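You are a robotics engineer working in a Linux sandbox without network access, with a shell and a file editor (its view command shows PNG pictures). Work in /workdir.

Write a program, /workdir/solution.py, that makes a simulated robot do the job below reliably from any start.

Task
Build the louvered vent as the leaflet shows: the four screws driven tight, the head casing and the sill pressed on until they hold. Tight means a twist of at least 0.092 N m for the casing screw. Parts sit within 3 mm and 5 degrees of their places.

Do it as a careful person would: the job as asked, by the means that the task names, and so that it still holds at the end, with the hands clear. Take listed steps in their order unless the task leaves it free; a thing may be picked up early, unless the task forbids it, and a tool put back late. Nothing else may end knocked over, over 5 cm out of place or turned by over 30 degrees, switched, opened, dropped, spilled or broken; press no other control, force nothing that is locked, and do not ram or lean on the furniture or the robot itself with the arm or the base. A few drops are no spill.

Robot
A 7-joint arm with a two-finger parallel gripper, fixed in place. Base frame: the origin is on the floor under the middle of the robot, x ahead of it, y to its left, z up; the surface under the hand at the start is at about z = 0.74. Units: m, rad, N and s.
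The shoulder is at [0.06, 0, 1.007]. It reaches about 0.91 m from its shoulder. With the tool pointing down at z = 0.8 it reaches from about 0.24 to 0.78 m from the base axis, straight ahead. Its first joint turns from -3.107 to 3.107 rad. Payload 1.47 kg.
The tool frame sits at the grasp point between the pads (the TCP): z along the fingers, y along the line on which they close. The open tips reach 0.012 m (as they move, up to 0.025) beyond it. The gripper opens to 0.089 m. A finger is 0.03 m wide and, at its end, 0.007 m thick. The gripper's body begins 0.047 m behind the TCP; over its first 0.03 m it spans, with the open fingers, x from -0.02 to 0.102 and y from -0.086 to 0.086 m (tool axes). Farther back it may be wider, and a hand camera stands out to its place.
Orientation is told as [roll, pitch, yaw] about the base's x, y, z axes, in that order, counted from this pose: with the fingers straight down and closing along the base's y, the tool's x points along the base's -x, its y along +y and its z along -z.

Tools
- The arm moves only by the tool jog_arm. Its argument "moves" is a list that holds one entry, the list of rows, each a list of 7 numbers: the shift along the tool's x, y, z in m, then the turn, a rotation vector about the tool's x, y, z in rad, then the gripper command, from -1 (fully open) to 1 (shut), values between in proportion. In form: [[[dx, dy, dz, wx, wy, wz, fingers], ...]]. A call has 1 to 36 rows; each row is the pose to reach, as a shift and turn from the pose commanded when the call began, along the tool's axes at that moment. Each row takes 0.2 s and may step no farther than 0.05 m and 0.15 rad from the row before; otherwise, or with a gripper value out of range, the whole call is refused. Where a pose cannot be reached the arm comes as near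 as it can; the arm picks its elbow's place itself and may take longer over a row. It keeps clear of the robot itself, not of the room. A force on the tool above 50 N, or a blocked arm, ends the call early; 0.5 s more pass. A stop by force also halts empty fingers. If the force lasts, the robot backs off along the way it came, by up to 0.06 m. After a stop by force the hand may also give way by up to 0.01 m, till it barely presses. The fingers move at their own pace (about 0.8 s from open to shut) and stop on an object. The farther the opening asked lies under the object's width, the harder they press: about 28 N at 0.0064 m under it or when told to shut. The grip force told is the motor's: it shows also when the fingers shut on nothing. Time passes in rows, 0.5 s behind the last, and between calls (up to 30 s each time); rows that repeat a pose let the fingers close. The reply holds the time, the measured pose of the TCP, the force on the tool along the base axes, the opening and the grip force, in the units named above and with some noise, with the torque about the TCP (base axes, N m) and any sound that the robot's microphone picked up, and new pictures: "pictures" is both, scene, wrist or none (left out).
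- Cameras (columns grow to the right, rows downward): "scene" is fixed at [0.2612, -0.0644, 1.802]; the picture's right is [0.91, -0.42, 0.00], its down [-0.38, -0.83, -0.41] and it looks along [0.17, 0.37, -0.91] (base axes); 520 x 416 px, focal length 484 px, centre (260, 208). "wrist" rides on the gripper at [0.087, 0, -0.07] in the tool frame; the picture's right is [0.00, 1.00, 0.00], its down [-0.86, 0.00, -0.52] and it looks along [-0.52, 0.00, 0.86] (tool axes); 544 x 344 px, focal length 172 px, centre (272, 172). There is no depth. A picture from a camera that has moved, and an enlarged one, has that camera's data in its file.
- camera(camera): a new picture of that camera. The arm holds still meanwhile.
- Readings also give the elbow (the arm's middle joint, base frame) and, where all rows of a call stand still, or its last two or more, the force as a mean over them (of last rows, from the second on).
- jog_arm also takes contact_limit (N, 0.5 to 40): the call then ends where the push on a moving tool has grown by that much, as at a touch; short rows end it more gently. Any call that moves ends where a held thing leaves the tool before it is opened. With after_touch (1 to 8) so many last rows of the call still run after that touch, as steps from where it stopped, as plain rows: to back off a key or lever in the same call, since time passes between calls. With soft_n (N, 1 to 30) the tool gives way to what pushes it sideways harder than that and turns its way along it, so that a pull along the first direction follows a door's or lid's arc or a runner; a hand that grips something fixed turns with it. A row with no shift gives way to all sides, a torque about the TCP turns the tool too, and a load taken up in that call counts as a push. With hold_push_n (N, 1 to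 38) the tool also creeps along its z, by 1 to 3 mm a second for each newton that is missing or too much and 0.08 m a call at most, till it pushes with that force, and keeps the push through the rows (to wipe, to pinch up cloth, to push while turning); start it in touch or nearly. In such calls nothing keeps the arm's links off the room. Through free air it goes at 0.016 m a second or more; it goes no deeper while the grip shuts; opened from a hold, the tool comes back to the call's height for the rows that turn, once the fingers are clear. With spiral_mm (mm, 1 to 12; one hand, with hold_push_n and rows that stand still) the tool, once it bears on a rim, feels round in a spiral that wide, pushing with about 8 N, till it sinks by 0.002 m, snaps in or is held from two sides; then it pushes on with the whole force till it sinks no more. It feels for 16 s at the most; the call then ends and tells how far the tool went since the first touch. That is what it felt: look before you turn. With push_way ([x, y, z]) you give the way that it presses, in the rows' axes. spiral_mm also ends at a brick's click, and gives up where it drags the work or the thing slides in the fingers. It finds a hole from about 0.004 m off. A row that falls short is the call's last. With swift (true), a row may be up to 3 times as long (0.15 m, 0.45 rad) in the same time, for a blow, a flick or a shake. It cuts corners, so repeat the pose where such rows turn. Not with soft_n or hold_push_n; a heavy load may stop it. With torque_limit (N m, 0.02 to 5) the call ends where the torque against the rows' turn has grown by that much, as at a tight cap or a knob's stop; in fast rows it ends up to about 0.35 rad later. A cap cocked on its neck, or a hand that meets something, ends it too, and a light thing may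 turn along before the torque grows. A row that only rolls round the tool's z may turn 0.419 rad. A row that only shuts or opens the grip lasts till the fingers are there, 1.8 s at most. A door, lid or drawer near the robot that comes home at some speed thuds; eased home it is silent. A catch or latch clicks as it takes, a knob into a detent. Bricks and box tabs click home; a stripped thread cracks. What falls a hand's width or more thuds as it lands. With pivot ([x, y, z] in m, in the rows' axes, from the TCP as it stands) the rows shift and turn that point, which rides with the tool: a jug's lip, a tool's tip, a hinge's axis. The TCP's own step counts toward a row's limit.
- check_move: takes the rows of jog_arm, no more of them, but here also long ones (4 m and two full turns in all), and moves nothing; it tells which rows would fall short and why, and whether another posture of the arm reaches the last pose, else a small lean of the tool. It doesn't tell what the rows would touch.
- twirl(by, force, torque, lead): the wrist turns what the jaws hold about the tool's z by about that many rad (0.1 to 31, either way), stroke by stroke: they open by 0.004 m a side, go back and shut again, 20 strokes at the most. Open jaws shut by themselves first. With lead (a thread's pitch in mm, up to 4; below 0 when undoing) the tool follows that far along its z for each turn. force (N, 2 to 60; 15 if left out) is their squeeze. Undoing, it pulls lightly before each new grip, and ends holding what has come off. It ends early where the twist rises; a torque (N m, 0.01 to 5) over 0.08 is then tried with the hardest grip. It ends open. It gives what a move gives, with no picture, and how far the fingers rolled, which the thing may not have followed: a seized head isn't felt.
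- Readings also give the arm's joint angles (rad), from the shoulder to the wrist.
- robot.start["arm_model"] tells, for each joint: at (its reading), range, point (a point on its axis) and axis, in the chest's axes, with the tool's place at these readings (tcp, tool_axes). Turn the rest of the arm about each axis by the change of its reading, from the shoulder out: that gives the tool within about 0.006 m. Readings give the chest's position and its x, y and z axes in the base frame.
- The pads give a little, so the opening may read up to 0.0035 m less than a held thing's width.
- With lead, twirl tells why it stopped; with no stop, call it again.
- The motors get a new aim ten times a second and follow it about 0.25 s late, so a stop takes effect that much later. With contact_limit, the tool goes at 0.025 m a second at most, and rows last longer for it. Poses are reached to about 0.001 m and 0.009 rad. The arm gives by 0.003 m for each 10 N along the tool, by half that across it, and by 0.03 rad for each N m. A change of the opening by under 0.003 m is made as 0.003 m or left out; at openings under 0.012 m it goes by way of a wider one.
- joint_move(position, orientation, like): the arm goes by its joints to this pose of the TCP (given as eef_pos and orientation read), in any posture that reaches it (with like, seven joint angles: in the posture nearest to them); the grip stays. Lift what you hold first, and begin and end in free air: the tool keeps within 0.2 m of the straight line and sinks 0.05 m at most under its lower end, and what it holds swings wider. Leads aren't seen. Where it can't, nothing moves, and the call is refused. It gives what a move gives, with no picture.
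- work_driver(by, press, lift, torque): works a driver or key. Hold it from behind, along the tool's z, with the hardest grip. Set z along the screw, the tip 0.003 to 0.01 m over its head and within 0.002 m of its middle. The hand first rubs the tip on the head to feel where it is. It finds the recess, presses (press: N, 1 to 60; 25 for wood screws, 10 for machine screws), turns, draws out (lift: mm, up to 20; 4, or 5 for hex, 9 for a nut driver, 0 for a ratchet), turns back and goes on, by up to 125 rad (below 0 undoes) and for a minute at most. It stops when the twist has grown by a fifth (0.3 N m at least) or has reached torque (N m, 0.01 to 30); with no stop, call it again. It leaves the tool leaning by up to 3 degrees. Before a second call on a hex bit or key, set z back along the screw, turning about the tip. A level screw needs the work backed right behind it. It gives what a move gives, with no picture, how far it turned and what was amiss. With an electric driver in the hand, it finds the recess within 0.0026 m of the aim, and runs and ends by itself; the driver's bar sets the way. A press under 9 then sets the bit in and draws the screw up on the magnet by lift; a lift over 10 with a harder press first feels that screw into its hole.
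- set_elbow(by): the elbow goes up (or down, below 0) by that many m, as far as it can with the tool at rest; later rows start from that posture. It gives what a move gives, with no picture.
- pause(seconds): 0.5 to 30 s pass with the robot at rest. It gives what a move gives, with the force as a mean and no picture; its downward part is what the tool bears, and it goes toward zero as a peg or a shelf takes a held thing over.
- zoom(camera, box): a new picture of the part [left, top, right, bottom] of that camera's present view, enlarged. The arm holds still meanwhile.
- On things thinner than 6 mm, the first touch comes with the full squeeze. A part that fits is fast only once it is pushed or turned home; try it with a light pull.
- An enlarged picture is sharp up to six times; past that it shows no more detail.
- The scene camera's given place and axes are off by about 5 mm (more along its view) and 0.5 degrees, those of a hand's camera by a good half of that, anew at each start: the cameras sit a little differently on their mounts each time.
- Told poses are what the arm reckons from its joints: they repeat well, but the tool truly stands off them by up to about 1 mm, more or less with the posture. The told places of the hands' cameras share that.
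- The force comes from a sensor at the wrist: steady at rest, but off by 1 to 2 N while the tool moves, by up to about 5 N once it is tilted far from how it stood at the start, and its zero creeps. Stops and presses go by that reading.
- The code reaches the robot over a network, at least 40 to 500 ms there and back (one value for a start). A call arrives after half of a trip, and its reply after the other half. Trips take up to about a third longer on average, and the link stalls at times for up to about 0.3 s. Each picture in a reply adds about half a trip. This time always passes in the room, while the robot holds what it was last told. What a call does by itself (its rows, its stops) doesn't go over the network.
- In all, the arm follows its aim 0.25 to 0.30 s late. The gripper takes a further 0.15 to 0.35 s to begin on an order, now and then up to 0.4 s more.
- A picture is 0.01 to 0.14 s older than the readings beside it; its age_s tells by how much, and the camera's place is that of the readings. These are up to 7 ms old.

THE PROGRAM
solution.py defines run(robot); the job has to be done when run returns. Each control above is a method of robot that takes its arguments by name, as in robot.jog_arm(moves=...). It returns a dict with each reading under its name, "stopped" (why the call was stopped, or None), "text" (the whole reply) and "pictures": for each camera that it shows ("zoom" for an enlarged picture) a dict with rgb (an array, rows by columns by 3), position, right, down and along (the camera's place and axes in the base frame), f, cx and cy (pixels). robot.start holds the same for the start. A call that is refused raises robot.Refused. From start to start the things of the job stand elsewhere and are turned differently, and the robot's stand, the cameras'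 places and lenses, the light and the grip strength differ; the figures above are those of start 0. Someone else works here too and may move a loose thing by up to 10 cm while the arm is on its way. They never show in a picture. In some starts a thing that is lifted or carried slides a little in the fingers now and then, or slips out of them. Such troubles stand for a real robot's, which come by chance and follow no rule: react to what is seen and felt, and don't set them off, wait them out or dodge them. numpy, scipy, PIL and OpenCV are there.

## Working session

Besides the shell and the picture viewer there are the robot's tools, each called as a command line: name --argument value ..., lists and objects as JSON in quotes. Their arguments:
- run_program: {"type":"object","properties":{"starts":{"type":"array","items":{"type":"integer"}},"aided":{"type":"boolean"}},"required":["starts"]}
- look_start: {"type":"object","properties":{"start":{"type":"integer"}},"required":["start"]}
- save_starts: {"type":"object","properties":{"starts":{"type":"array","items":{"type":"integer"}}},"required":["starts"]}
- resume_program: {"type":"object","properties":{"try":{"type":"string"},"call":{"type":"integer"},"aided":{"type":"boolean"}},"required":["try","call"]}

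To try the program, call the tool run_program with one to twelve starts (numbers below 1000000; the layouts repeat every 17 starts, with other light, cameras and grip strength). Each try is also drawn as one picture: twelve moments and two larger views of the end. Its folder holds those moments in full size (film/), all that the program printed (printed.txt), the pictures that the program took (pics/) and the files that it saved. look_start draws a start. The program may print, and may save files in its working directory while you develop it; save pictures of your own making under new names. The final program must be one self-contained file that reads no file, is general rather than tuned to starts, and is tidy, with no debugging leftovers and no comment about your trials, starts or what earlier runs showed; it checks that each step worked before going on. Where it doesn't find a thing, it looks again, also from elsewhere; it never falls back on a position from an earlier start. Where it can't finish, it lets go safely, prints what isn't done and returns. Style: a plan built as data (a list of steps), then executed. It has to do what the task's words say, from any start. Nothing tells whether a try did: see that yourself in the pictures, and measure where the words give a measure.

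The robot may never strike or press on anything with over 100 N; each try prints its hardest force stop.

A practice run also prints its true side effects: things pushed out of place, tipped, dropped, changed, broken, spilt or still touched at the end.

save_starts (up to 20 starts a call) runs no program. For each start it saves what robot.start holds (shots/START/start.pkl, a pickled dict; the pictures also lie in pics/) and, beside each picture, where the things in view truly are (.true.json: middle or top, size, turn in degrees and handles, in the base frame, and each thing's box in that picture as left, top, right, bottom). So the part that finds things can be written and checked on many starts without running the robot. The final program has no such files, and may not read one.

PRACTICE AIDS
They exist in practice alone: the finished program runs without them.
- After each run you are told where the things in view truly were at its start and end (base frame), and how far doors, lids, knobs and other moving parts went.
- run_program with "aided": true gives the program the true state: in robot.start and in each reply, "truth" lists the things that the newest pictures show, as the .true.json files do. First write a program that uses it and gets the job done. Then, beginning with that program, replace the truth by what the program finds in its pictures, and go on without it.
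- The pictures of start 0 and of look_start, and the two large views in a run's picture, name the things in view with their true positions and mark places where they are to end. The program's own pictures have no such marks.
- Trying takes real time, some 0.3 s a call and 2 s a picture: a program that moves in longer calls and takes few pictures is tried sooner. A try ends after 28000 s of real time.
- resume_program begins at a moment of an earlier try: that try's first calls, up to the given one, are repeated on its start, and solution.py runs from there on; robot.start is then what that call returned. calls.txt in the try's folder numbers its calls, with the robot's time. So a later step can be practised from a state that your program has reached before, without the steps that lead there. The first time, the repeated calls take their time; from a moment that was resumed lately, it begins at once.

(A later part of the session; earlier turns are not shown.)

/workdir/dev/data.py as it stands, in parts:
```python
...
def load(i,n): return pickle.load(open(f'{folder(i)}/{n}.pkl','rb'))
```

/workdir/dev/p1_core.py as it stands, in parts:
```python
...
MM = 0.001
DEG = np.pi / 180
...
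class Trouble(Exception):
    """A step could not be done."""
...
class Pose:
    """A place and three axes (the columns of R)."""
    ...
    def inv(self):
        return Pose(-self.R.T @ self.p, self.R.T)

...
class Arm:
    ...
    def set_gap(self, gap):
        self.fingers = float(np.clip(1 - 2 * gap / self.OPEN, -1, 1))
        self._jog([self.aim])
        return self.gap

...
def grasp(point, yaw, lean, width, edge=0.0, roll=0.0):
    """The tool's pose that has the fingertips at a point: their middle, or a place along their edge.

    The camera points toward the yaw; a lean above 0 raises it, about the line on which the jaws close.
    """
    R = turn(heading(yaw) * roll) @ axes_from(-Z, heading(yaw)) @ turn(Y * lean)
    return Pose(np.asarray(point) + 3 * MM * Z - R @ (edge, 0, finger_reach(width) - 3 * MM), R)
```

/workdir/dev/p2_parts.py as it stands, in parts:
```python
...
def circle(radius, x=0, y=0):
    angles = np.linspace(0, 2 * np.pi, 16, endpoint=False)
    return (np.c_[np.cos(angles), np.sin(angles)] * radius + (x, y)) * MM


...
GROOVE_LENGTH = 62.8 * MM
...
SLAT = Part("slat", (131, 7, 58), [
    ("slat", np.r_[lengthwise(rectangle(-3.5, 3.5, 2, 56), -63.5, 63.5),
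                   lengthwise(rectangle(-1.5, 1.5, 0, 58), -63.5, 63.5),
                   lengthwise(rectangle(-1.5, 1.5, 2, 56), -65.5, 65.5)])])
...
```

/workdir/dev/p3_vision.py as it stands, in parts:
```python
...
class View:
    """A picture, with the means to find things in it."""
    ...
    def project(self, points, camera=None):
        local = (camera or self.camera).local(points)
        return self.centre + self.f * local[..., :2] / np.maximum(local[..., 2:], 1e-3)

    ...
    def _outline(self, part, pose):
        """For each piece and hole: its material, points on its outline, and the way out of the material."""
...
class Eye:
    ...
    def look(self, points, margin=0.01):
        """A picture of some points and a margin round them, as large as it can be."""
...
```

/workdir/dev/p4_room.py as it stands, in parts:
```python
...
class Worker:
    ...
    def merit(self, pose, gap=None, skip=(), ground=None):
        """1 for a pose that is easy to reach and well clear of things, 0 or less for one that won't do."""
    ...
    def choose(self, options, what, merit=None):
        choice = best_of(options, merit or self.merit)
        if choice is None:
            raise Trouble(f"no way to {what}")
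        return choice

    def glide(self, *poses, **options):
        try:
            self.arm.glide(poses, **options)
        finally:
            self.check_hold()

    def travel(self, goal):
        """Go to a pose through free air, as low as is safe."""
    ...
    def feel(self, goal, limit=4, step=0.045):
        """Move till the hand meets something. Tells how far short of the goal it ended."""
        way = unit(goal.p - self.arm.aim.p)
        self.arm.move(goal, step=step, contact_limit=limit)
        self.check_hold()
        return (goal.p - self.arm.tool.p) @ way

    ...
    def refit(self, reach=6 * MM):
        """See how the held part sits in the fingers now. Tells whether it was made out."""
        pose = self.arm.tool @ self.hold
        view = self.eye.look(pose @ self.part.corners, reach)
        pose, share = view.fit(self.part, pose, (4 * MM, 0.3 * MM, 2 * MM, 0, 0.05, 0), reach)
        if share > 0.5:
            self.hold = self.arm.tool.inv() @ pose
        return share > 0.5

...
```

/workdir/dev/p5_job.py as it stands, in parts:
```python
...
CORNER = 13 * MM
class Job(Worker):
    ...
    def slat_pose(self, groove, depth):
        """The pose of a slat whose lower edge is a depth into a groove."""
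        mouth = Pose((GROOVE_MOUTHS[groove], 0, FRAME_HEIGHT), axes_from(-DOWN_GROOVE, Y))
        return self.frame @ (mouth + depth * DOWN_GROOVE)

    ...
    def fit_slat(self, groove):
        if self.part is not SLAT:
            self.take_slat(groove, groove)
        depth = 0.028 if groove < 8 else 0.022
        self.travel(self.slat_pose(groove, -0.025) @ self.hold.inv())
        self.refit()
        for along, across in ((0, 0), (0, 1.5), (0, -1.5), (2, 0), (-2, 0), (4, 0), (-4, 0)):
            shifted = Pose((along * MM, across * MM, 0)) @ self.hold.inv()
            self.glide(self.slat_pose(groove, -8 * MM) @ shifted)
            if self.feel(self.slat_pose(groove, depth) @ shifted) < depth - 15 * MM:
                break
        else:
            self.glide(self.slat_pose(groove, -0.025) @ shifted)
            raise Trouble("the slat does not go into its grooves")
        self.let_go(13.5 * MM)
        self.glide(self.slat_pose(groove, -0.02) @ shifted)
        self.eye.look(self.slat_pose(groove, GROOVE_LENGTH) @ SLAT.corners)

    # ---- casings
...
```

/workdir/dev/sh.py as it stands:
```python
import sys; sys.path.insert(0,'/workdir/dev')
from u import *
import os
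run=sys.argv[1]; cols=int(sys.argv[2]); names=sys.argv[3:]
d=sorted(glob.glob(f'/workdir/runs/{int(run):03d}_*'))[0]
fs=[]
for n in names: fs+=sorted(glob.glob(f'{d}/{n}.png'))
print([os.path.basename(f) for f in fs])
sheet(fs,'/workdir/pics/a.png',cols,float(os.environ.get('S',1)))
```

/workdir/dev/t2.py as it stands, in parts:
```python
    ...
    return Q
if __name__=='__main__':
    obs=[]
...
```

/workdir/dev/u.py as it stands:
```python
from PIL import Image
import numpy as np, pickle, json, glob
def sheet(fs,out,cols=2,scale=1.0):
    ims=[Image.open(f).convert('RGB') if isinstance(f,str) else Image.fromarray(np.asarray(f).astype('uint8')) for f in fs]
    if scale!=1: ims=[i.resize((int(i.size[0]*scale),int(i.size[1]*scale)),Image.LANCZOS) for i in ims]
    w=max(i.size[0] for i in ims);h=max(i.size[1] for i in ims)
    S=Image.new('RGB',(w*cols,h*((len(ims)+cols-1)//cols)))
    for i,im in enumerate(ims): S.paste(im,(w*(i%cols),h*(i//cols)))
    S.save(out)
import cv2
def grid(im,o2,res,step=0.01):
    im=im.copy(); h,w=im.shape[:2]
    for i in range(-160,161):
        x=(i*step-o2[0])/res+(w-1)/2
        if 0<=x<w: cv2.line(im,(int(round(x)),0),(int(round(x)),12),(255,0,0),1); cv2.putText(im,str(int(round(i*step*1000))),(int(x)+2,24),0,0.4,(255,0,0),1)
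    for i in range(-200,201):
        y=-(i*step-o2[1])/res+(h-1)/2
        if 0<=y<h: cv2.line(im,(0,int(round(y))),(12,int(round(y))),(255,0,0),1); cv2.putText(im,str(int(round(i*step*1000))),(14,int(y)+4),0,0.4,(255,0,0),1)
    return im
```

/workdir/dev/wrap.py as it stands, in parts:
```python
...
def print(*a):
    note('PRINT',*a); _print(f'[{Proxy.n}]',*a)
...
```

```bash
        mouth = self.on_table(self.driver.p) + STAND_HEIGHT * Z
        pose = self.hover_driver(mouth, ["stand"])
        goal = pose @ self.hold.inv()
        self.eye.look(mouth, 0.02)
        self.glide(goal + 8 * MM * Z)
        short = self.feel(goal - (STAND_HEIGHT - DRIVER_FOOT + 3 * MM) * Z, 3)
        print("return", short)
        if short > 8 * MM:
            self.rise(0.07)
            raise Trouble("the driver does not go into its stand")
        self.let_go(0.07)
        self.glide(self.arm.aim - 0.08 * self.arm.aim.z)
        self.room.put("driver", self.driver, -22, 22, -22, 22, 60, 221)

    # ---- the sill and the head casing

    def fit_sill(self):
        if self.part is not SILL:
            self.take_bar(SILL, 10 * MM, (10, 20, 0, 35, -15, 50, -35, 65, -50, -65))
        self.seat([self.frame @ Pose.flat(-0.156, 0, FRAME_HEIGHT, yaw) for yaw in (np.pi / 2, -np.pi / 2)])
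        self.room.put("sill", self.frame, -168, -144, -98, 98, 50, 78)

    def fit_head(self):
        if self.part is not HEAD:
            self.take_bar(HEAD, 3 * MM, (8, 0, 20, 35, -15, 50, -35))
        self.seat([self.frame @ Pose.flat(0.1644, 0, FRAME_HEIGHT, -np.pi / 2)])
        self.room.put("head casing", self.frame, 144, 185, -98, 98, 50, 81)

    def press(self, part, u):
        """Press a part that sits on its pegs till it snaps home."""
        top = self.frame @ (u * MM, 0, FRAME_HEIGHT + part.height)
        options = [(abs(swing) / 10, grasp(top, self.frame.yaw + np.pi / 2 + swing, 0, 0)) for swing in np.arange(-3, 4) * np.pi / 6]
        goal = self.choose(options, f"press the {part.name}", lambda pose: self.merit(pose, MM, ["frame", part.name]))
        self.travel(goal + 0.025 * Z)
        self.arm.set_gap(0)
        self.glide(goal + 0.01 * Z)
        high = self.feel(goal - 4 * MM * Z, step=2 * MM) - 4 * MM
        snapped = False
        for push in (24, 28, 32, 36):
            self.arm.move(self.arm.aim, hold=4, hold_push_n=push)
            snapped = self.arm.heard("snap")
            if snapped:
                break
        print("press", high, push, snapped)
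        self.glide(goal + 0.025 * Z)
        if not snapped:
            raise Trouble(f"the {part.name} did not snap home")

    def stand_clear(self):
        self.look_down(self.frame.p, 0.42)
        self.eye.look(self.frame @ FRAME.corners, 0.03)

    def recover(self):
        self.arm.move(self.arm.aim + 0.02 * Z, contact_limit=10)


TRIES = 4
PLAN = [
    ("find the frame", Job.find_frame),
    ("find the drivers", Job.find_driver),
    ("measure the frame", Job.calibrate),
    ("find the slats", Job.find_rack),
    *[(f"slat {groove + 1}", Job.fit_slat, groove) for groove in range(9)],
    ("far side casing", Job.fit_casing, 74),
    ("check the far side casing", Job.check_casing, 74),
    ("near side casing", Job.fit_casing, -74),
    ("check the near side casing", Job.check_casing, -74),
    *[(f"stand screw {screw + 1}", Job.stand_screw, screw) for screw in range(4)],
    *[(f"drive screw {screw + 1}", Job.drive_screw, screw) for screw in range(4)],
    ("put the driver back", Job.return_driver),
    ("set the sill on", Job.fit_sill),
    ("press the sill", Job.press, SILL, -156),
    ("set the head casing on", Job.fit_head),
    ("press the head casing", Job.press, HEAD, 156),
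    ("stand clear", Job.stand_clear),
]


def carry_out(job, step):
    """Do one step of the plan, trying again where it fails. Tells whether it was done."""
    what, action, *arguments = step
    for job.tries in range(TRIES):
        try:
            action(job, *arguments)
            return True
        except (Trouble, job.arm.robot.Refused) as trouble:
            print(f"{what}: {trouble}")
            job.recover()
    return False


def run(robot):
    job = Job(robot)
    for index, step in enumerate(PLAN):
        if not carry_out(job, step):
            print("Not done:", ", ".join(what for what, *_ in PLAN[index:]))
            return
    print("The vent is built.")
E
cat > dev/wrap.py <<'E'


# ======== debug wrapper (not part of the final program)
import pickle, time, copyreg, os
np.set_printoptions(precision=1, suppress=True, linewidth=200)
LOG=[]; TXT=[]; STATE={}
def note(*a):
    TXT.append(f'[{Proxy.n}] '+' '.join(str(x) for x in a))
_print=print
def print(*a):
    note('PRINT',*a); _print(f'[{Proxy.n}]',*a)
class Proxy:
    n=0; last=None; truth=None
    def __init__(s,r): s._r=r; s.start=r.start; s.Refused=r.Refused
    def __getattr__(s,name):
        f=getattr(s._r,name)
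        def call(**k):
            r=f(**k); Proxy.n+=1; Proxy.last=r
            if name in('zoom','camera'): Proxy.truth=r.get('truth')
            else:
                heard=[l for l in r['text'].split('\n') if l.startswith('heard')]
                if r.get('stopped') or heard or 'hold_push_n' in k: note('   ',name,{a:b for a,b in k.items() if a not in('moves','push_way')},'stop:',r.get('stopped'),heard,'F',r.get('force'),'M',r.get('moment'),'gap',r.get('finger_gap'),'z',r['eef_pos'][2])
            return r
        return call
def PP(p): return (p.p,p.R)
def vinfo(v): return dict(n=v.n,cam=PP(v.camera),told=PP(v.told),table=v.table_,hand=v.hand_,truth=v.truth)
_vi=View.__init__
def vi(s,picture,correction,table,hand=()):
    _vi(s,picture,correction,table,hand); s.n=Proxy.n; s.table_=table; s.hand_=hand; s.truth=Proxy.truth
    LOG.append(dict(kind='view',step=STATE.get('what'),**vinfo(s)))
View.__init__=vi
def uv(p):
    j=STATE['job']; return ((j.frame.local(p) if j.frame else p)*1000)
_fit=View.fit
def fit(s,part,pose,play,reach):
    out,share=_fit(s,part,pose,play,reach); d=pose.inv()@out
    note('   fit',part.name,'share %.2f'%share,'at',uv(out.p),'d',d.p*1000,np.degrees(turn_of(d.R)))
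    LOG.append(dict(kind='fit',step=STATE.get('what'),part=part.name,pose=PP(pose),out=PP(out),play=play,reach=reach,share=share,held=STATE['job'].part is part,**vinfo(s)))
    return out,share
View.fit=fit
_search=View.search
def search(s,faces,middle,span,step,count=1,spacing=0.03):
    r=_search(s,faces,middle,span,step,count,spacing)
    note('   search',faces[0][0],[('%.2f'%a,*np.round(uv(p.p)[:2]).astype(int).tolist()) for a,p in r])
    LOG.append(dict(kind='search',step=STATE.get('what'),faces=faces,middle=middle,span=span,stepsize=step,found=[(a,PP(p)) for a,p in r],**vinfo(s)))
    return r
View.search=search
_hole=View.hole
def hole(s,place,diameter,reach):
    r=_hole(s,place,diameter,reach)
    note('   hole',None if r is None else uv(s.at_height(r,place[2])))
    LOG.append(dict(kind='hole',step=STATE.get('what'),place=place,diameter=diameter,reach=reach,pixel=r,**vinfo(s)))
    return r
View.hole=hole
_cal=Eye.calibrate
def cal(s,*a):
    r=_cal(s,*a); note('   cal',s.correction.p*1000,np.degrees(turn_of(s.correction.R))*10,'frame',r[0].p*1000,'%.2f'%np.degrees(r[0].yaw),'miss %.2f'%(r[1]*1000)); return r
Eye.calibrate=cal
_feel=Worker.feel
def feel(s,goal,*a,**k):
    r=_feel(s,goal,*a,**k); note('   feel short %.1f'%(r*1000),'tcp',uv(s.arm.tool.p),'q',s.arm.q); return r
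Worker.feel=feel
_shut=Worker.shut_on
def shut(s,part,*a):
    r=_shut(s,part,*a); note('   shut',part.name,r,'%.1f'%(s.arm.gap*1000),'tool z',np.round(s.frame.R.T@s.arm.tool.z*100)); return r
Worker.shut_on=shut
PARTS={k:v for k,v in list(globals().items()) if isinstance(v,Part)}
class Pk(pickle.Pickler):
    def persistent_id(s,o):
        for k,v in PARTS.items():
            if o is v: return k
        if isinstance(o,Proxy): return 'robot'
        if isinstance(o,type) and o.__name__ in globals() and o.__module__==Pose.__module__: return o.__name__
        if isinstance(o,View): return 'none'
class Un(pickle.Unpickler):
    def persistent_load(s,k): return STATE['robot'] if k=='robot' else None if k=='none' else globals()[k]
def flat_state(o):
    if isinstance(o,Part): return ('#part',[k for k,v in PARTS.items() if v is o][0])
    if isinstance(o,Proxy): return ('#robot',)
    if isinstance(o,View): return None
    if type(o).__name__ in ('Pose','Arm','Eye','Room','Job','Kinematics'):
        return ('#obj',type(o).__name__,{k:flat_state(v) for k,v in o.__dict__.items() if not(type(o).__name__=='Eye' and k=='arm') and k!='reply'})
    if isinstance(o,dict): return ('#dict',[(flat_state(k),flat_state(v)) for k,v in o.items()])
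    if isinstance(o,list): return [flat_state(v) for v in o]
    if isinstance(o,tuple): return ('#tuple',[flat_state(v) for v in o])
    return o
def unflat(o):
    if isinstance(o,list): return [unflat(v) for v in o]
    if isinstance(o,tuple):
        if o[0]=='#part': return PARTS[o[1]]
        if o[0]=='#robot': return STATE['robot']
        if o[0]=='#dict': return {unflat(k):unflat(v) for k,v in o[1]}
        if o[0]=='#tuple': return tuple(unflat(v) for v in o[1])
        x=object.__new__(globals()[o[1]]); x.__dict__.update({k:unflat(v) for k,v in o[2].items()}); return x
    return o
SAVED={}
_carry=carry_out
def carry_out(job,step):
    STATE['job']=job; STATE['what']=step[0]
    SAVED[step[0]]=(Proxy.n,flat_state(job))
    note('==',step[0],'t',job.arm.reply.get('t'))
    if step[0]==STOP: return False
    return _carry(job,step)
_run=run
def run(robot):
    global PLAN,Job
    robot=STATE['robot']=Proxy(robot)
    if RESUME:
        what,n,state=pickle.loads(RESUME); Proxy.n=n
        job=unflat(state); job.eye.arm=job.arm; job.arm.reply={'text':''}
        PLAN=PLAN[[s[0] for s in PLAN].index(what):]
        cls=Job
        for k,v in EXTRA.items(): job.__dict__.setdefault(k,v)
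        cls.__new__=lambda c,*a:job; cls.__init__=lambda s,*a:None
    try: _run(robot)
    finally:
        open('log.txt','w').write('\n'.join(TXT)+'\n'); pickle.dump((LOG,SAVED),open('log.pkl','wb'))
EXTRA={}
E
cat > dev/mk.py <<'E'
"""mk.py [final] | [stop=STEP] [from=RUNDIR:STEP]"""
import sys,pickle,glob
src=''.join(open(f).read() for f in sorted(glob.glob('/workdir/dev/p[0-9]_*.py')))
a=dict((x.split('=',1)+[''])[:2] for x in sys.argv[1:])
if 'final' not in a:
    src+=open('/workdir/dev/wrap.py').read()
    res=None
    if 'from' in a:
        d,what=a['from'].split(':'); d=glob.glob(f'/workdir/runs/{d}*')[0]
        n,state=pickle.load(open(d+'/log.pkl','rb'))[1][what]; res=pickle.dumps((what,n,state)); print('resume',d,'call',n)
    src+=f'STOP={a.get("stop")!r}\nRESUME={res!r}\n'
    if 'extra' in a: src+=open(a['extra']).read()
open('/workdir/solution.py','w').write(src); compile(src,'s','exec')
E
python3 dev/mk.py "stop=slat 3"; python3 -m pyflakes solution.py 2>&1 | head
```

```text
python3.13: No module named pyflakes
```

run_program --starts '[0]' --aided true

```text
start 0: the program ran to its end; ended at 103 s after 65 calls; force stops 0; side effects: none; picture: runs/024_start0/film.png
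truly, at the start (base frame, m): louver slat middle [0.126, 0.55, 0.774], turned 45.0 degrees; louver slat middle [0.146, 0.57, 0.774], turned 45.0 degrees; louver slat middle [0.166, 0.59, 0.774], turned 45.0 degrees; louver slat middle [0.185, 0.609, 0.774], turned 45.0 degrees; louver slat middle [0.205, 0.629, 0.774], turned 45.0 degrees; louver slat middle [0.225, 0.649, 0.774], turned 45.0 degrees; louver slat middle [0.245, 0.669, 0.774], turned 45.0 degrees; louver slat middle [0.265, 0.689, 0.774], turned 45.0 degrees; louver slat middle [0.284, 0.708, 0.774], turned 45.0 degrees; side casing middle [0.297, 0.303, 0.746], turned -45.0 degrees; side casing middle [0.331, 0.399, 0.746], turned 135.0 degrees; head casing middle [0.563, 0.205, 0.755], turned -46.0 degrees; dark sill middle [0.608, 0.11, 0.753], turned 138.0 degrees; casing screw middle [0.435, 0.152, 0.743], turned -135.0 degrees; casing screw middle [0.523, 0.233, 0.743], turned 155.0 degrees; casing screw middle [0.654, -0.005, 0.743], turned -93.0 degrees
truly, at the end (base frame, m): louver slat middle [0.126, 0.55, 0.774], turned 45.0 degrees; louver slat middle [0.146, 0.57, 0.774], turned 45.0 degrees; louver slat middle [0.166, 0.59, 0.774], turned 45.0 degrees; louver slat middle [0.185, 0.609, 0.774], turned 45.0 degrees; louver slat middle [0.205, 0.629, 0.774], turned 45.0 degrees; louver slat middle [0.225, 0.649, 0.774], turned 45.0 degrees; louver slat middle [0.245, 0.669, 0.774], turned 45.0 degrees; louver slat middle [0.42, 0.507, 0.789], turned -45.0 degrees; louver slat middle [0.384, 0.543, 0.767], turned -45.0 degrees; side casing middle [0.297, 0.303, 0.746], turned -45.0 degrees; side casing middle [0.331, 0.399, 0.746], turned 135.0 degrees; head casing middle [0.563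, 0.205, 0.755], turned -46.0 degrees; dark sill middle [0.608, 0.11, 0.753], turned 138.0 degrees; casing screw middle [0.654, -0.005, 0.743], turned -93.0 degrees; vent frame middle [0.463, 0.463, 0.769], turned -45.0 degrees; vent leaflet middle [0.569, 0.7, 0.873], turned -46.0 degrees
[65] Not done: slat 3, slat 4, slat 5, slat 6, slat 7, slat 8, slat 9, far side casing, check the far side casing, near side casing, check the near side casing, stand screw 1, stand screw 2, stand screw 3, stand screw 4, drive screw 1, drive screw 2, drive screw 3, drive screw 4, put the driver back, set the sill on, press the sill, set the head casing on, press the head casing, stand clear
```

```bash
cd /workdir && cat runs/024_start0/log.txt | cut -c1-220; ls runs/024_start0/pics | grep png | tr '\n' ' '
```

```text
[0] == find the frame t 0.0
[2]    search pine [('0.66', 463, 464)]
[4]    hole [-106.6   75.9   50. ]
[5]    hole [101.2  75.5  50. ]
[6]    hole [-107.   -70.5   50. ]
[7]    hole [100.9 -71.   50. ]
[7]    cal [-0. -0.  0.] [ 0.4 -0.  -0. ] frame [462.5 467.6 736.1] -45.13 miss 0.01
[7] == find the drivers t 11.4
[9]    search not orange [('0.33', 293, 117)]
[10]    fit driver share 0.99 at [291.3 116.4   8. ] d [0.  1.5 1. ] [ 0.3 -0.1 -6.7]
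[10]    search not blue [('0.46', 370, 144)]
[10] == measure the frame t 16.0
[12]    hole [-105.3   68.    50. ]
[13]    hole [104.3  68.1  50. ]
[14]    hole [-105.3  -79.6   50. ]
[15]    hole [104.4 -79.6  50. ]
[15]    cal [2.9 3.3 0.3] [ 0.3  0.1 -0.1] frame [462.6 463.1 736.3] -45.11 miss 0.02
[17]    hole [-106.3   75.7   50. ]
[18]    hole [104.2  75.5  50. ]
[19]    hole [-106.4  -72.7   50. ]
[20]    hole [104.1 -72.8  50. ]
[20]    cal [ 2.1  4.2 -2.6] [0.5 0.6 1.3] frame [462.2 463.  739.4] -45.26 miss 0.07
[22]    hole [-105.    74.3   50. ]
[23]    hole [105.   74.4  50. ]
[24]    hole [-105.   -73.5   50. ]
[25]    hole [105.  -73.7  50. ]
[25]    cal [ 2.3  5.  -2.3] [1.7 0.6 1.2] frame [462.4 463.  739.2] -45.24 miss 0.09
[27]    hole [-105.    74.1   50. ]
[28]    hole [105.1  74.2  50. ]
[29]    hole [-105.1  -73.7   50. ]
[30]    hole [104.8 -73.9  50. ]
[30]    cal [ 2.5  5.  -2.3] [1.8 0.4 1.2] frame [462.5 463.  739.3] -45.25 miss 0.10
[32]    hole [-105.1   74.7   50. ]
[33]    hole [104.9  74.8  50. ]
[34]    hole [-105.3  -73.3   50. ]
[35]    hole [105.  -73.4  50. ]
[35]    cal [ 3.   5.  -2.1] [ 2.  -0.3  1.7] frame [462.7 463.1 739.1] -45.31 miss 0.11
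[35] == find the slats t 45.6
[37]    search slat [('0.40', -300, -66)]
[39]    search slat [('0.44', -300, -66)]
[39]    fit rack share 0.48 at [-299.2  -66.6    0. ] d [-1.3  0.7  0. ] [ 0.   0.  -0.1]
[39] == slat 1 t 54.1
[43]    feel short -0.7 tcp [-291.8   45.5   73. ] q [ 0.8  1.2  0.8  0.9 -0.4  1.1 -1. ]
[44]    shut slat True 6.8 tool z [-34.   0. -94.]
[47]    fit slat share 0.48 at [-69.4  -0.   69. ] d [-0.3 -0.6  2. ] [-0.  -1.2 -0. ]
[49]    feel short -0.2 tcp [-60.4  -7.7  78.4] q [-0.1  0.9  1.   2.   0.3  0.3 -0.4]
[52] == slat 2 t 79.0
[56]    feel short -0.2 tcp [-292.    17.7   73.5] q [ 0.8  1.1  0.8  1.1 -0.4  1.  -1. ]
[57]    shut slat True 6.8 tool z [-34.   0. -94.]
[60]    fit slat share 0.81 at [-41.6   1.3  68.4] d [ 1.5 -0.4  2.4] [-0.  -3.8 -0. ]
[62]    feel short 0.8 tcp [-32.9  -4.8  78.3] q [-0.1  0.9  0.9  1.9  0.3  0.5 -0.4]
[65] == slat 3 t 102.4
[65] PRINT Not done: slat 3, slat 4, slat 5, slat 6, slat 7, slat 8, slat 9, far side casing, check the far side casing, near side casing, check the near side casing, stand screw 1, stand screw 2, stand screw 3, stand sc
000_scene.png 000_wrist.png 003_wrist.png 005_zoom.png 006_zoom.png 007_zoom.png 008_zoom.png 011_zoom.png 012_zoom.png 015_zoom.png 016_zoom.png 017_zoom.png 018_zoom.png 021_zoom.png 022_zoom.png 023_zoom.png 024_zoom.png 027_zoom.png 028_zoom.png 029_zoom.png 030_zoom.png 033_zoom.png 034_zoom.png 035_zoom.png 036_zoom.png 039_zoom.png 040_zoom.png 041_zoom.png 042_zoom.png 045_zoom.png 047_zoom.png 058_zoom.png 064_zoom.png 074_zoom.png 080_zoom.png 
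```

```bash
cd /workdir && tr '\n' ';' < runs/024_start0/calls.txt | cut -c1-1500; python3 dev/sh.py 24 3 'pics/047*' 'pics/058*' 'pics/064*' 'pics/074*' 'pics/080*' 'pics/012*'
```

```text
1 8.0 s jog_arm;2 8.3 s camera;3 11.4 s jog_arm;4 11.7 s zoom;5 12.2 s zoom;6 12.7 s zoom;7 13.2 s zoom;8 16.0 s jog_arm;9 16.3 s zoom;10 16.9 s zoom;11 21.5 s jog_arm;12 21.8 s zoom;13 22.3 s zoom;14 22.7 s zoom;15 23.2 s zoom;16 26.6 s jog_arm;17 26.9 s zoom;18 27.3 s zoom;19 27.8 s zoom;20 28.3 s zoom;21 33.5 s jog_arm;22 33.9 s zoom;23 34.3 s zoom;24 34.8 s zoom;25 35.3 s zoom;26 40.6 s jog_arm;27 40.9 s zoom;28 41.3 s zoom;29 41.8 s zoom;30 42.3 s zoom;31 45.6 s jog_arm;32 45.9 s zoom;33 46.4 s zoom;34 46.8 s zoom;35 47.3 s zoom;36 51.8 s jog_arm;37 52.1 s zoom;38 54.1 s jog_arm;39 54.4 s zoom;40 56.8 s jog_arm;41 60.7 s jog_arm;42 61.7 s jog_arm;43 63.6 s jog_arm;44 65.3 s jog_arm;45 66.7 s jog_arm;46 72.4 s jog_arm;47 72.8 s zoom;48 74.0 s jog_arm;49 76.3 s jog_arm;50 77.8 s jog_arm;51 79.0 s jog_arm;52 79.3 s zoom;53 81.0 s jog_arm;54 85.4 s jog_arm;55 86.5 s jog_arm;56 88.2 s jog_arm;57 89.7 s jog_arm;58 91.1 s jog_arm;59 95.6 s jog_arm;60 95.9 s zoom;61 97.3 s jog_arm;62 99.7 s jog_arm;63 101.1 s jog_arm;64 102.4 s jog_arm;65 102.7 s zoom;
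['047_zoom.png', '058_zoom.png', '064_zoom.png', '074_zoom.png', '080_zoom.png', '012_zoom.png']
```

View /workdir/pics/a.png

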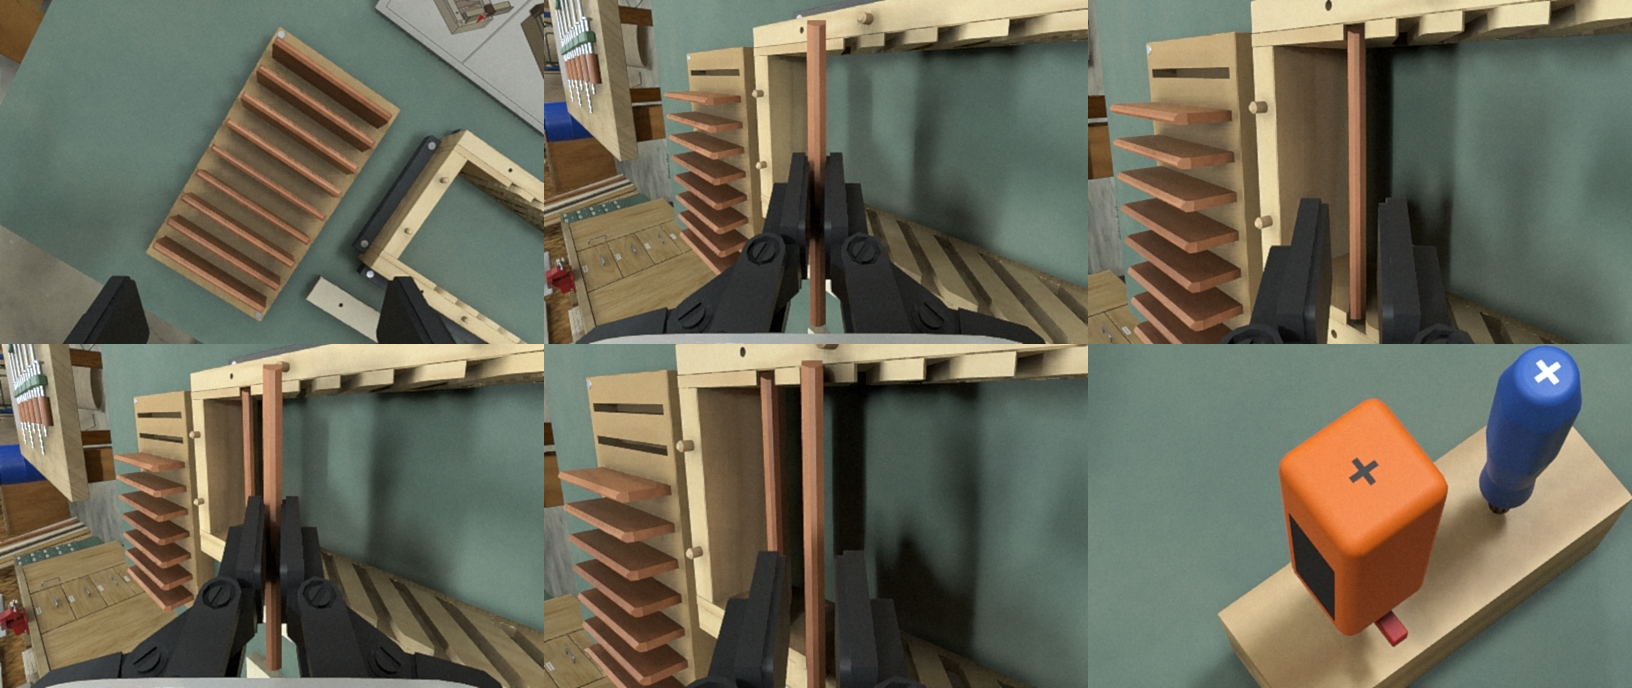

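```bash
cd /workdir && cat > dev/lg.py <<'E'
import sys,glob,json,pickle,time; sys.path.insert(0,'/workdir/dev')
from u import *
for f in sorted(glob.glob('/workdir/dev/p[0-9]_*.py')): exec(open(f).read())
np.set_printoptions(precision=1,suppress=True,linewidth=200)
PARTS={v.name:v for v in list(globals().values()) if isinstance(v,Part)}
class Run:
    def __init__(s,name):
        s.d=sorted(glob.glob(f'/workdir/runs/{name}*'),key=len)[0]; s.log,s.saved=pickle.load(open(s.d+'/log.pkl','rb'))
        fs=sorted([f for f in glob.glob(s.d+'/pics/*.png') if not f.split('/')[-1].startswith('000')],key=lambda f:int(f.split('/')[-1].split('_')[0]))
        vs=[e for e in s.log if e['kind']=='view']; s.file=dict(zip([e['n'] for e in vs],fs[len(fs)-len(vs):])); s.views={e['n']:e for e in vs}
    def view(s,n):
        e=s.views[n]; f=s.file[n]; P=json.load(open(f[:-3]+'json')); P['rgb']=np.array(Image.open(f).convert('RGB'))
        return View(P,Pose(*e['told']).inv()@Pose(*e['cam']),e['table'],e['hand'])
    def of(s,kind,**k): return [e for e in s.log if e['kind']==kind and all(e.get(a)==b for a,b in k.items())]
    def truth(s,n,name): return [t for t in s.views[n]['truth'] or [] if name in t['name']]
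    def pic(s,n):
        v=s.view(n); im=v.rgb.copy()
        for e in s.log:
            if e['n']!=n: continue
            if e['kind']=='fit':
                draw(v,PARTS[e['part']],Pose(*e['out']),im); cv2.putText(im,'%.2f'%e['share'],(4,34),0,0.5,(255,255,0),1)
            if e['kind']=='hole' and e['pixel'] is not None: cv2.drawMarker(im,tuple(np.int32(e['pixel']+0.5)),(255,0,255),0,7)
            if e['kind']=='search':
                for a,p in e['found']:
                    q=np.int32(v.project(Pose(*p)@(e['faces'][0][1]*MM*Z))); cv2.circle(im,tuple(q),9,(255,0,255),1); cv2.putText(im,'%.2f'%a,tuple(q+8),0,0.4,(255,255,0),1)
        cv2.putText(im,f"{n} {s.views[n]['step']}",(4,16),0,0.5,(255,255,0),1)
        return im
def draw(v,part,pose,im=None,col=(255,0,255)):
    im=v.rgb.copy() if im is None else im
    for m,p,n in v._outline(part,pose):
        for q in v.project(pose@p): cv2.circle(im,(int(round(q[0])),int(round(q[1]))),0,col,-1)
    return im
if __name__=='__main__' and len(sys.argv)>2:
    import os
    ims=[]
    for a in sys.argv[2:]:
        if '_' in a: r=Run(a)
        elif '-' in a: lo,hi=map(int,a.split('-')); ims+=[r.pic(n) for n in r.views if lo<=n<=hi]
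        else: ims.append(r.pic(int(a)))
    sheet(ims,'/workdir/pics/a.png',int(sys.argv[1]),float(os.environ.get('S',1)))
E
cat > /tmp/t.py <<'E'
__name__='x'; exec(open('/workdir/dev/lg.py').read())
r=Run('024_')
for n in (47,52,60,65): print(n,[t for t in r.truth(n,'slat') if t['tilt']>3])
for e in r.of('fit',part='slat'): print(Pose(*e['pose'])@(0.029*Z)*1000,Pose(*e['out'])@(0.029*Z)*1000)
E
python3 /tmp/t.py; S=1.5 python3 dev/lg.py 2 024_ 47 60
```

```text
47 [{'name': 'louver slat', 'centre': [0.428, 0.499, 0.828], 'size': [0.007, 0.131, 0.058], 'yaw': -45.0, 'tilt': 45, 'foot_top_z': [0.804, 0.851]}]
52 [{'name': 'louver slat', 'centre': [0.384, 0.542, 0.767], 'size': [0.007, 0.131, 0.058], 'yaw': -45.0, 'tilt': 46, 'foot_top_z': [0.744, 0.79]}]
60 [{'name': 'louver slat', 'centre': [0.447, 0.479, 0.827], 'size': [0.007, 0.131, 0.058], 'yaw': -45.0, 'tilt': 45, 'foot_top_z': [0.804, 0.85]}, {'name': 'louver slat', 'centre': [0.384, 0.542, 0.767], 'size': [0.007, 0.131, 0.058], 'yaw': -45.0, 'tilt': 46, 'foot_top_z': [0.744, 0.79]}]
65 [{'name': 'louver slat', 'centre': [0.42, 0.507, 0.789], 'size': [0.007, 0.131, 0.058], 'yaw': -45.0, 'tilt': 45, 'foot_top_z': [0.764, 0.815]}, {'name': 'louver slat', 'centre': [0.384, 0.543, 0.767], 'size': [0.007, 0.131, 0.058], 'yaw': -45.0, 'tilt': 46, 'foot_top_z': [0.744, 0.79]}]
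[427.2 499.4 827.6] [427.8 497.4 828.6]
[446.4 479.4 826.7] [447.4 477.7 828. ]
```

View /workdir/pics/a.png

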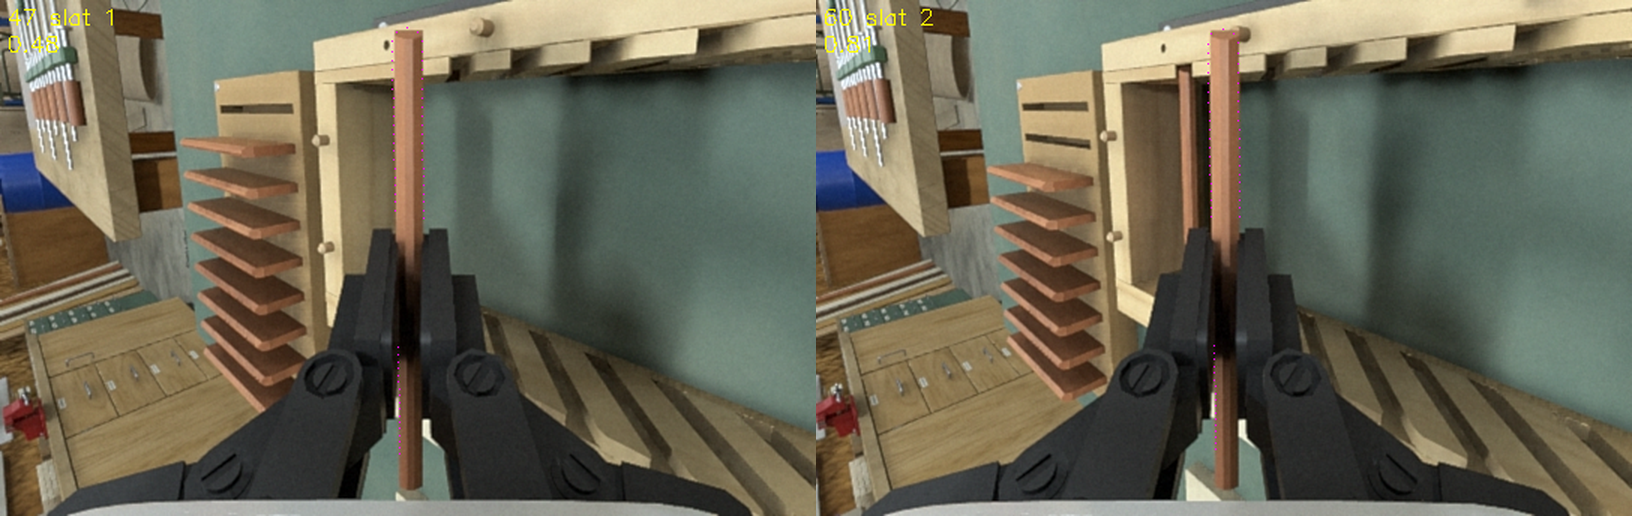

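```bash
cd /workdir && python3 - <<'E'
p='dev/p5_job.py'; s=open(p).read()
s=s.replace('''        self.glide(self.slat_pose(groove, -0.02) @ shifted)
        self.eye.look(self.slat_pose(groove, GROOVE_LENGTH) @ SLAT.corners)
''','''        self.glide(self.slat_pose(groove, depth - 0.03) @ shifted)

    def push_slat(self, groove):
        """Push a slat down its grooves with shut fingers, and feel that it is home."""
        home = self.slat_pose(groove, GROOVE_LENGTH)
        top = ((0, 0.03, -0.03)[self.tries % 3], 0, SLAT.height)
        options = [(abs(lean - 20) / 100, home @ grasp(top, 0, lean * DEG, 0, -CORNER)) for lean in (20, 10, 30, 0, 40)]
        goal = self.choose(options, "push the slat", lambda pose: self.merit(pose, MM, ["frame"]))
        self.arm.set_gap(0)
        self.travel(goal + 0.05 * home.z)
        short = self.feel(goal - 5 * MM * home.z, 6) - 5 * MM
        self.glide(goal + 0.04 * home.z)
        if abs(short) > 3 * MM:
            raise Trouble("the slat is not home in its grooves")
''')
s=s.replace('''    *[(f"slat {groove + 1}", Job.fit_slat, groove) for groove in range(9)],
''','''    *[step for groove in range(9) for step in ((f"slat {groove + 1}", Job.fit_slat, groove),
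                                               (f"push slat {groove + 1} home", Job.push_slat, groove))],
''')
open(p,'w').write(s)
p='dev/p4_room.py'; s=open(p).read()
s=s.replace("        if share > 0.5:\n            self.hold","        if share > 1.5:\n            self.hold")
open(p,'w').write(s)
E
python3 dev/mk.py "from=024_:slat 1"
```

```text
resume /workdir/runs/024_start0 call 39
```

resume_program --try "runs/024_start0" --call 39 --aided true

```text
start 0: the program ran to its end; ended at 368 s after 160 calls; force stops 0; side effects: vent drivers power was pushed out of place; picture: runs/025_start0/film.png
truly, at the start (base frame, m): louver slat middle [0.126, 0.55, 0.774], turned 45.0 degrees; louver slat middle [0.146, 0.57, 0.774], turned 45.0 degrees; louver slat middle [0.166, 0.59, 0.774], turned 45.0 degrees; louver slat middle [0.185, 0.609, 0.774], turned 45.0 degrees; louver slat middle [0.205, 0.629, 0.774], turned 45.0 degrees; louver slat middle [0.225, 0.649, 0.774], turned 45.0 degrees; louver slat middle [0.245, 0.669, 0.774], turned 45.0 degrees; louver slat middle [0.265, 0.689, 0.774], turned 45.0 degrees; louver slat middle [0.284, 0.708, 0.774], turned 45.0 degrees; side casing middle [0.297, 0.303, 0.746], turned -45.0 degrees; side casing middle [0.331, 0.399, 0.746], turned 135.0 degrees; head casing middle [0.563, 0.205, 0.755], turned -46.0 degrees; dark sill middle [0.608, 0.11, 0.753], turned 138.0 degrees; casing screw middle [0.435, 0.152, 0.743], turned -135.0 degrees; casing screw middle [0.523, 0.233, 0.743], turned 155.0 degrees; casing screw middle [0.654, -0.005, 0.743], turned -93.0 degrees
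truly, at the end (base frame, m): louver slat middle [0.542, 0.385, 0.767], turned -45.0 degrees; louver slat middle [0.522, 0.405, 0.767], turned -45.0 degrees; louver slat middle [0.503, 0.425, 0.767], turned -45.0 degrees; louver slat middle [0.483, 0.444, 0.767], turned -45.0 degrees; louver slat middle [0.463, 0.464, 0.767], turned -45.0 degrees; louver slat middle [0.444, 0.484, 0.767], turned -45.0 degrees; louver slat middle [0.423, 0.503, 0.767], turned -45.0 degrees; louver slat middle [0.403, 0.523, 0.767], turned -45.0 degrees; louver slat middle [0.384, 0.543, 0.767], turned -45.0 degrees; side casing middle [0.297, 0.303, 0.746], turned -45.0 degrees; side casing middle [0.331, 0.399, 0.746], turned 135.0 degrees; head casing middle [0.563, 0.205, 0.755], turned -46.0 degrees; casing screw middle [0.435, 0.152, 0.743], turned -135.0 degrees; casing screw middle [0.523, 0.233, 0.743], turned 155.0 degrees; casing screw middle [0.654, -0.005, 0.743], turned -93.0 degrees; way bar (green end pushed in: it drives in; red: o middle [0.755, 0.336, 0.848], slid to 0.005 (shut -0.005, open 0.005)
truly, parts that move: way bar (green end pushed in: it drives in; red: o slides from -5 (shut) to 5 (open) mm: 5 at the start, 5 to 5 on the way, 5 at the end
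[183] push slat 9 home: the slat is not home in its grooves
[188] push slat 9 home: the slat is not home in its grooves
[193] push slat 9 home: the slat is not home in its grooves
[198] push slat 9 home: the slat is not home in its grooves
[199] Not done: push slat 9 home, far side casing, check the far side casing, near side casing, check the near side casing, stand screw 1, stand screw 2, stand screw 3, stand screw 4, drive screw 1, drive screw 2, drive screw 3, drive screw 4, put the driver back, set the sill on, press the sill, set the head casing on, press the head casing, stand clear
```

```bash
cd /workdir && grep -v "fit slat\|shut slat" runs/025_start0/log.txt | cut -c1-200 | tail -42; grep "fit slat" runs/025_start0/log.txt
```

```text
[103] == slat 5 t 179.1
[107]    feel short 0.0 tcp [-291.3  -66.8   73.7] q [ 0.6  0.8  0.8  1.6 -0.3  0.7 -1. ]
[113]    feel short 0.5 tcp [52.1 -7.7 79.8] q [-0.1  0.8  0.8  1.9  0.6  0.6 -0.7]
[115] == push slat 5 home t 202.3
[118]     jog_arm {'contact_limit': 6} stop: stopped in row 2: the force on the tool changed by as much as was asked; the commanded pose now lies on the row's line, as far along as the tool got [] F [
[118]    feel short 5.5 tcp [40.5  5.3 66.9] q [-0.1  0.8  0.8  1.8  0.6  0.6 -0.6]
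[119] == slat 6 t 209.7
[123]    feel short -0.4 tcp [-291.9  -95.    73.3] q [ 0.7  0.7  0.7  1.8 -0.2  0.6 -1. ]
[129]    feel short 0.8 tcp [80.1 -6.7 79.7] q [-0.1  0.7  0.7  1.8  0.7  0.7 -0.7]
[131] == push slat 6 home t 234.0
[134]     jog_arm {'contact_limit': 6} stop: stopped in row 2: the force on the tool changed by as much as was asked; the commanded pose now lies on the row's line, as far along as the tool got [] F [
[134]    feel short 5.3 tcp [68.7  5.2 66.4] q [-0.   0.8  0.7  1.8  0.6  0.6 -0.7]
[135] == slat 7 t 241.2
[139]    feel short -0.3 tcp [-291.4 -122.8   73.4] q [ 0.6  0.7  0.7  1.9 -0.2  0.6 -1. ]
[145]     jog_arm {'contact_limit': 4} stop: stopped in row 1: the force on the tool changed by as much as was asked; the commanded pose now lies on the row's line, as far along as the tool got [] F [
[145]    feel short 0.9 tcp [108.2  -6.9  79.8] q [-0.1  0.7  0.6  1.8  0.7  0.7 -0.7]
[147] == push slat 7 home t 267.2
[150]     jog_arm {'contact_limit': 6} stop: stopped in row 2: the force on the tool changed by as much as was asked; the commanded pose now lies on the row's line, as far along as the tool got [] F [
[150]    feel short 5.3 tcp [96.7  4.9 66.4] q [-0.   0.8  0.6  1.8  0.6  0.7 -0.7]
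[151] == slat 8 t 274.8
[155]    feel short -0.5 tcp [-291.7 -150.8   73.2] q [ 0.6  0.6  0.7  2.  -0.1  0.5 -1. ]
[161]    feel short -0.7 tcp [135.2  -6.9  78.2] q [-0.1  0.8  0.6  1.7  0.6  0.8 -0.7]
[163] == push slat 8 home t 299.9
[166]     jog_arm {'contact_limit': 6} stop: stopped in row 2: the force on the tool changed by as much as was asked; the commanded pose now lies on the row's line, as far along as the tool got [] F [
[166]    feel short 5.6 tcp [124.6   5.2  66.8] q [-0.1  0.8  0.6  1.7  0.6  0.8 -0.7]
[167] == slat 9 t 307.3
[171]    feel short 0.0 tcp [-291.6 -178.9   73.7] q [ 0.6  0.5  0.8  2.1 -0.1  0.5 -1. ]
[177]    feel short -0.3 tcp [167.8  -6.9  83.4] q [-0.1  0.8  0.6  1.7  0.6  0.9 -0.7]
[179] == push slat 9 home t 331.5
[182]     jog_arm {'contact_limit': 6} stop: stopped in row 2: the force on the tool changed by as much as was asked; the commanded pose now lies on the row's line, as far along as the tool got [] F [
[182]    feel short 11.3 tcp [155.9   5.8  71.6] q [-0.1  0.8  0.6  1.6  0.6  0.8 -0.7]
[183] PRINT push slat 9 home: the slat is not home in its grooves
[187]     jog_arm {'contact_limit': 6} stop: stopped in row 2: the force on the tool changed by as much as was asked; the commanded pose now lies on the row's line, as far along as the tool got [] F [
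[187]    feel short 13.7 tcp [158.6  33.6  72.3] q [-0.   0.9  0.6  1.5  0.5  0.9 -0.7]
[188] PRINT push slat 9 home: the slat is not home in its grooves
[192]     jog_arm {'contact_limit': 6} stop: stopped in row 2: the force on the tool changed by as much as was asked; the commanded pose now lies on the row's line, as far along as the tool got [] F [
[192]    feel short 12.1 tcp [157.2 -25.5  71.5] q [-0.2  0.8  0.6  1.8  0.6  0.8 -0.8]
[193] PRINT push slat 9 home: the slat is not home in its grooves
[197]     jog_arm {'contact_limit': 6} stop: stopped in row 2: the force on the tool changed by as much as was asked; the commanded pose now lies on the row's line, as far along as the tool got [] F [
[197]    feel short 12.0 tcp [156.9   5.3  71.7] q [-0.1  0.8  0.6  1.6  0.6  0.8 -0.7]
[198] PRINT push slat 9 home: the slat is not home in its grooves
[199] PRINT Not done: push slat 9 home, far side casing, check the far side casing, near side casing, check the near side casing, stand screw 1, stand screw 2, stand screw 3, stand screw 4, drive scre
[47]    fit slat share 0.74 at [-67.9  -0.4  69.6] d [-0.8 -1.   3.1] [ 0. -2. -0.]
[63]    fit slat share 0.74 at [-40.4   4.   69.9] d [ 3.6 -0.1  3.6] [ 0.  -4.8 -0. ]
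[79]    fit slat share 0.74 at [-11.9   3.5  70.9] d [3.7 0.3 4.4] [ 0. -5.  0.]
[95]    fit slat share 0.74 at [15.7  1.5 70.4] d [ 1.  -0.1  3.1] [ 0.  -3.7 -0. ]
[111]    fit slat share 0.72 at [45.7  2.7 72.5] d [ 2.7 -0.9  6.1] [-0. -4. -0.]
[127]    fit slat share 0.73 at [73.5  2.4 71.5] d [ 1.7 -0.9  5.1] [ 0.  -2.6  0. ]
[143]    fit slat share 0.74 at [97.7  5.6 68.6] d [ 5.2 -0.9  0.4] [ 0.  -5.5 -0. ]
[159]    fit slat share 0.73 at [128.2   3.4  70.2] d [ 3.3 -0.1  4.3] [-0.  -3.3  0. ]
[175]    fit slat share 0.75 at [158.5   2.5  71.6] d [ 2.1 -0.2  7.1] [ 0.  -2.6 -0. ]
```

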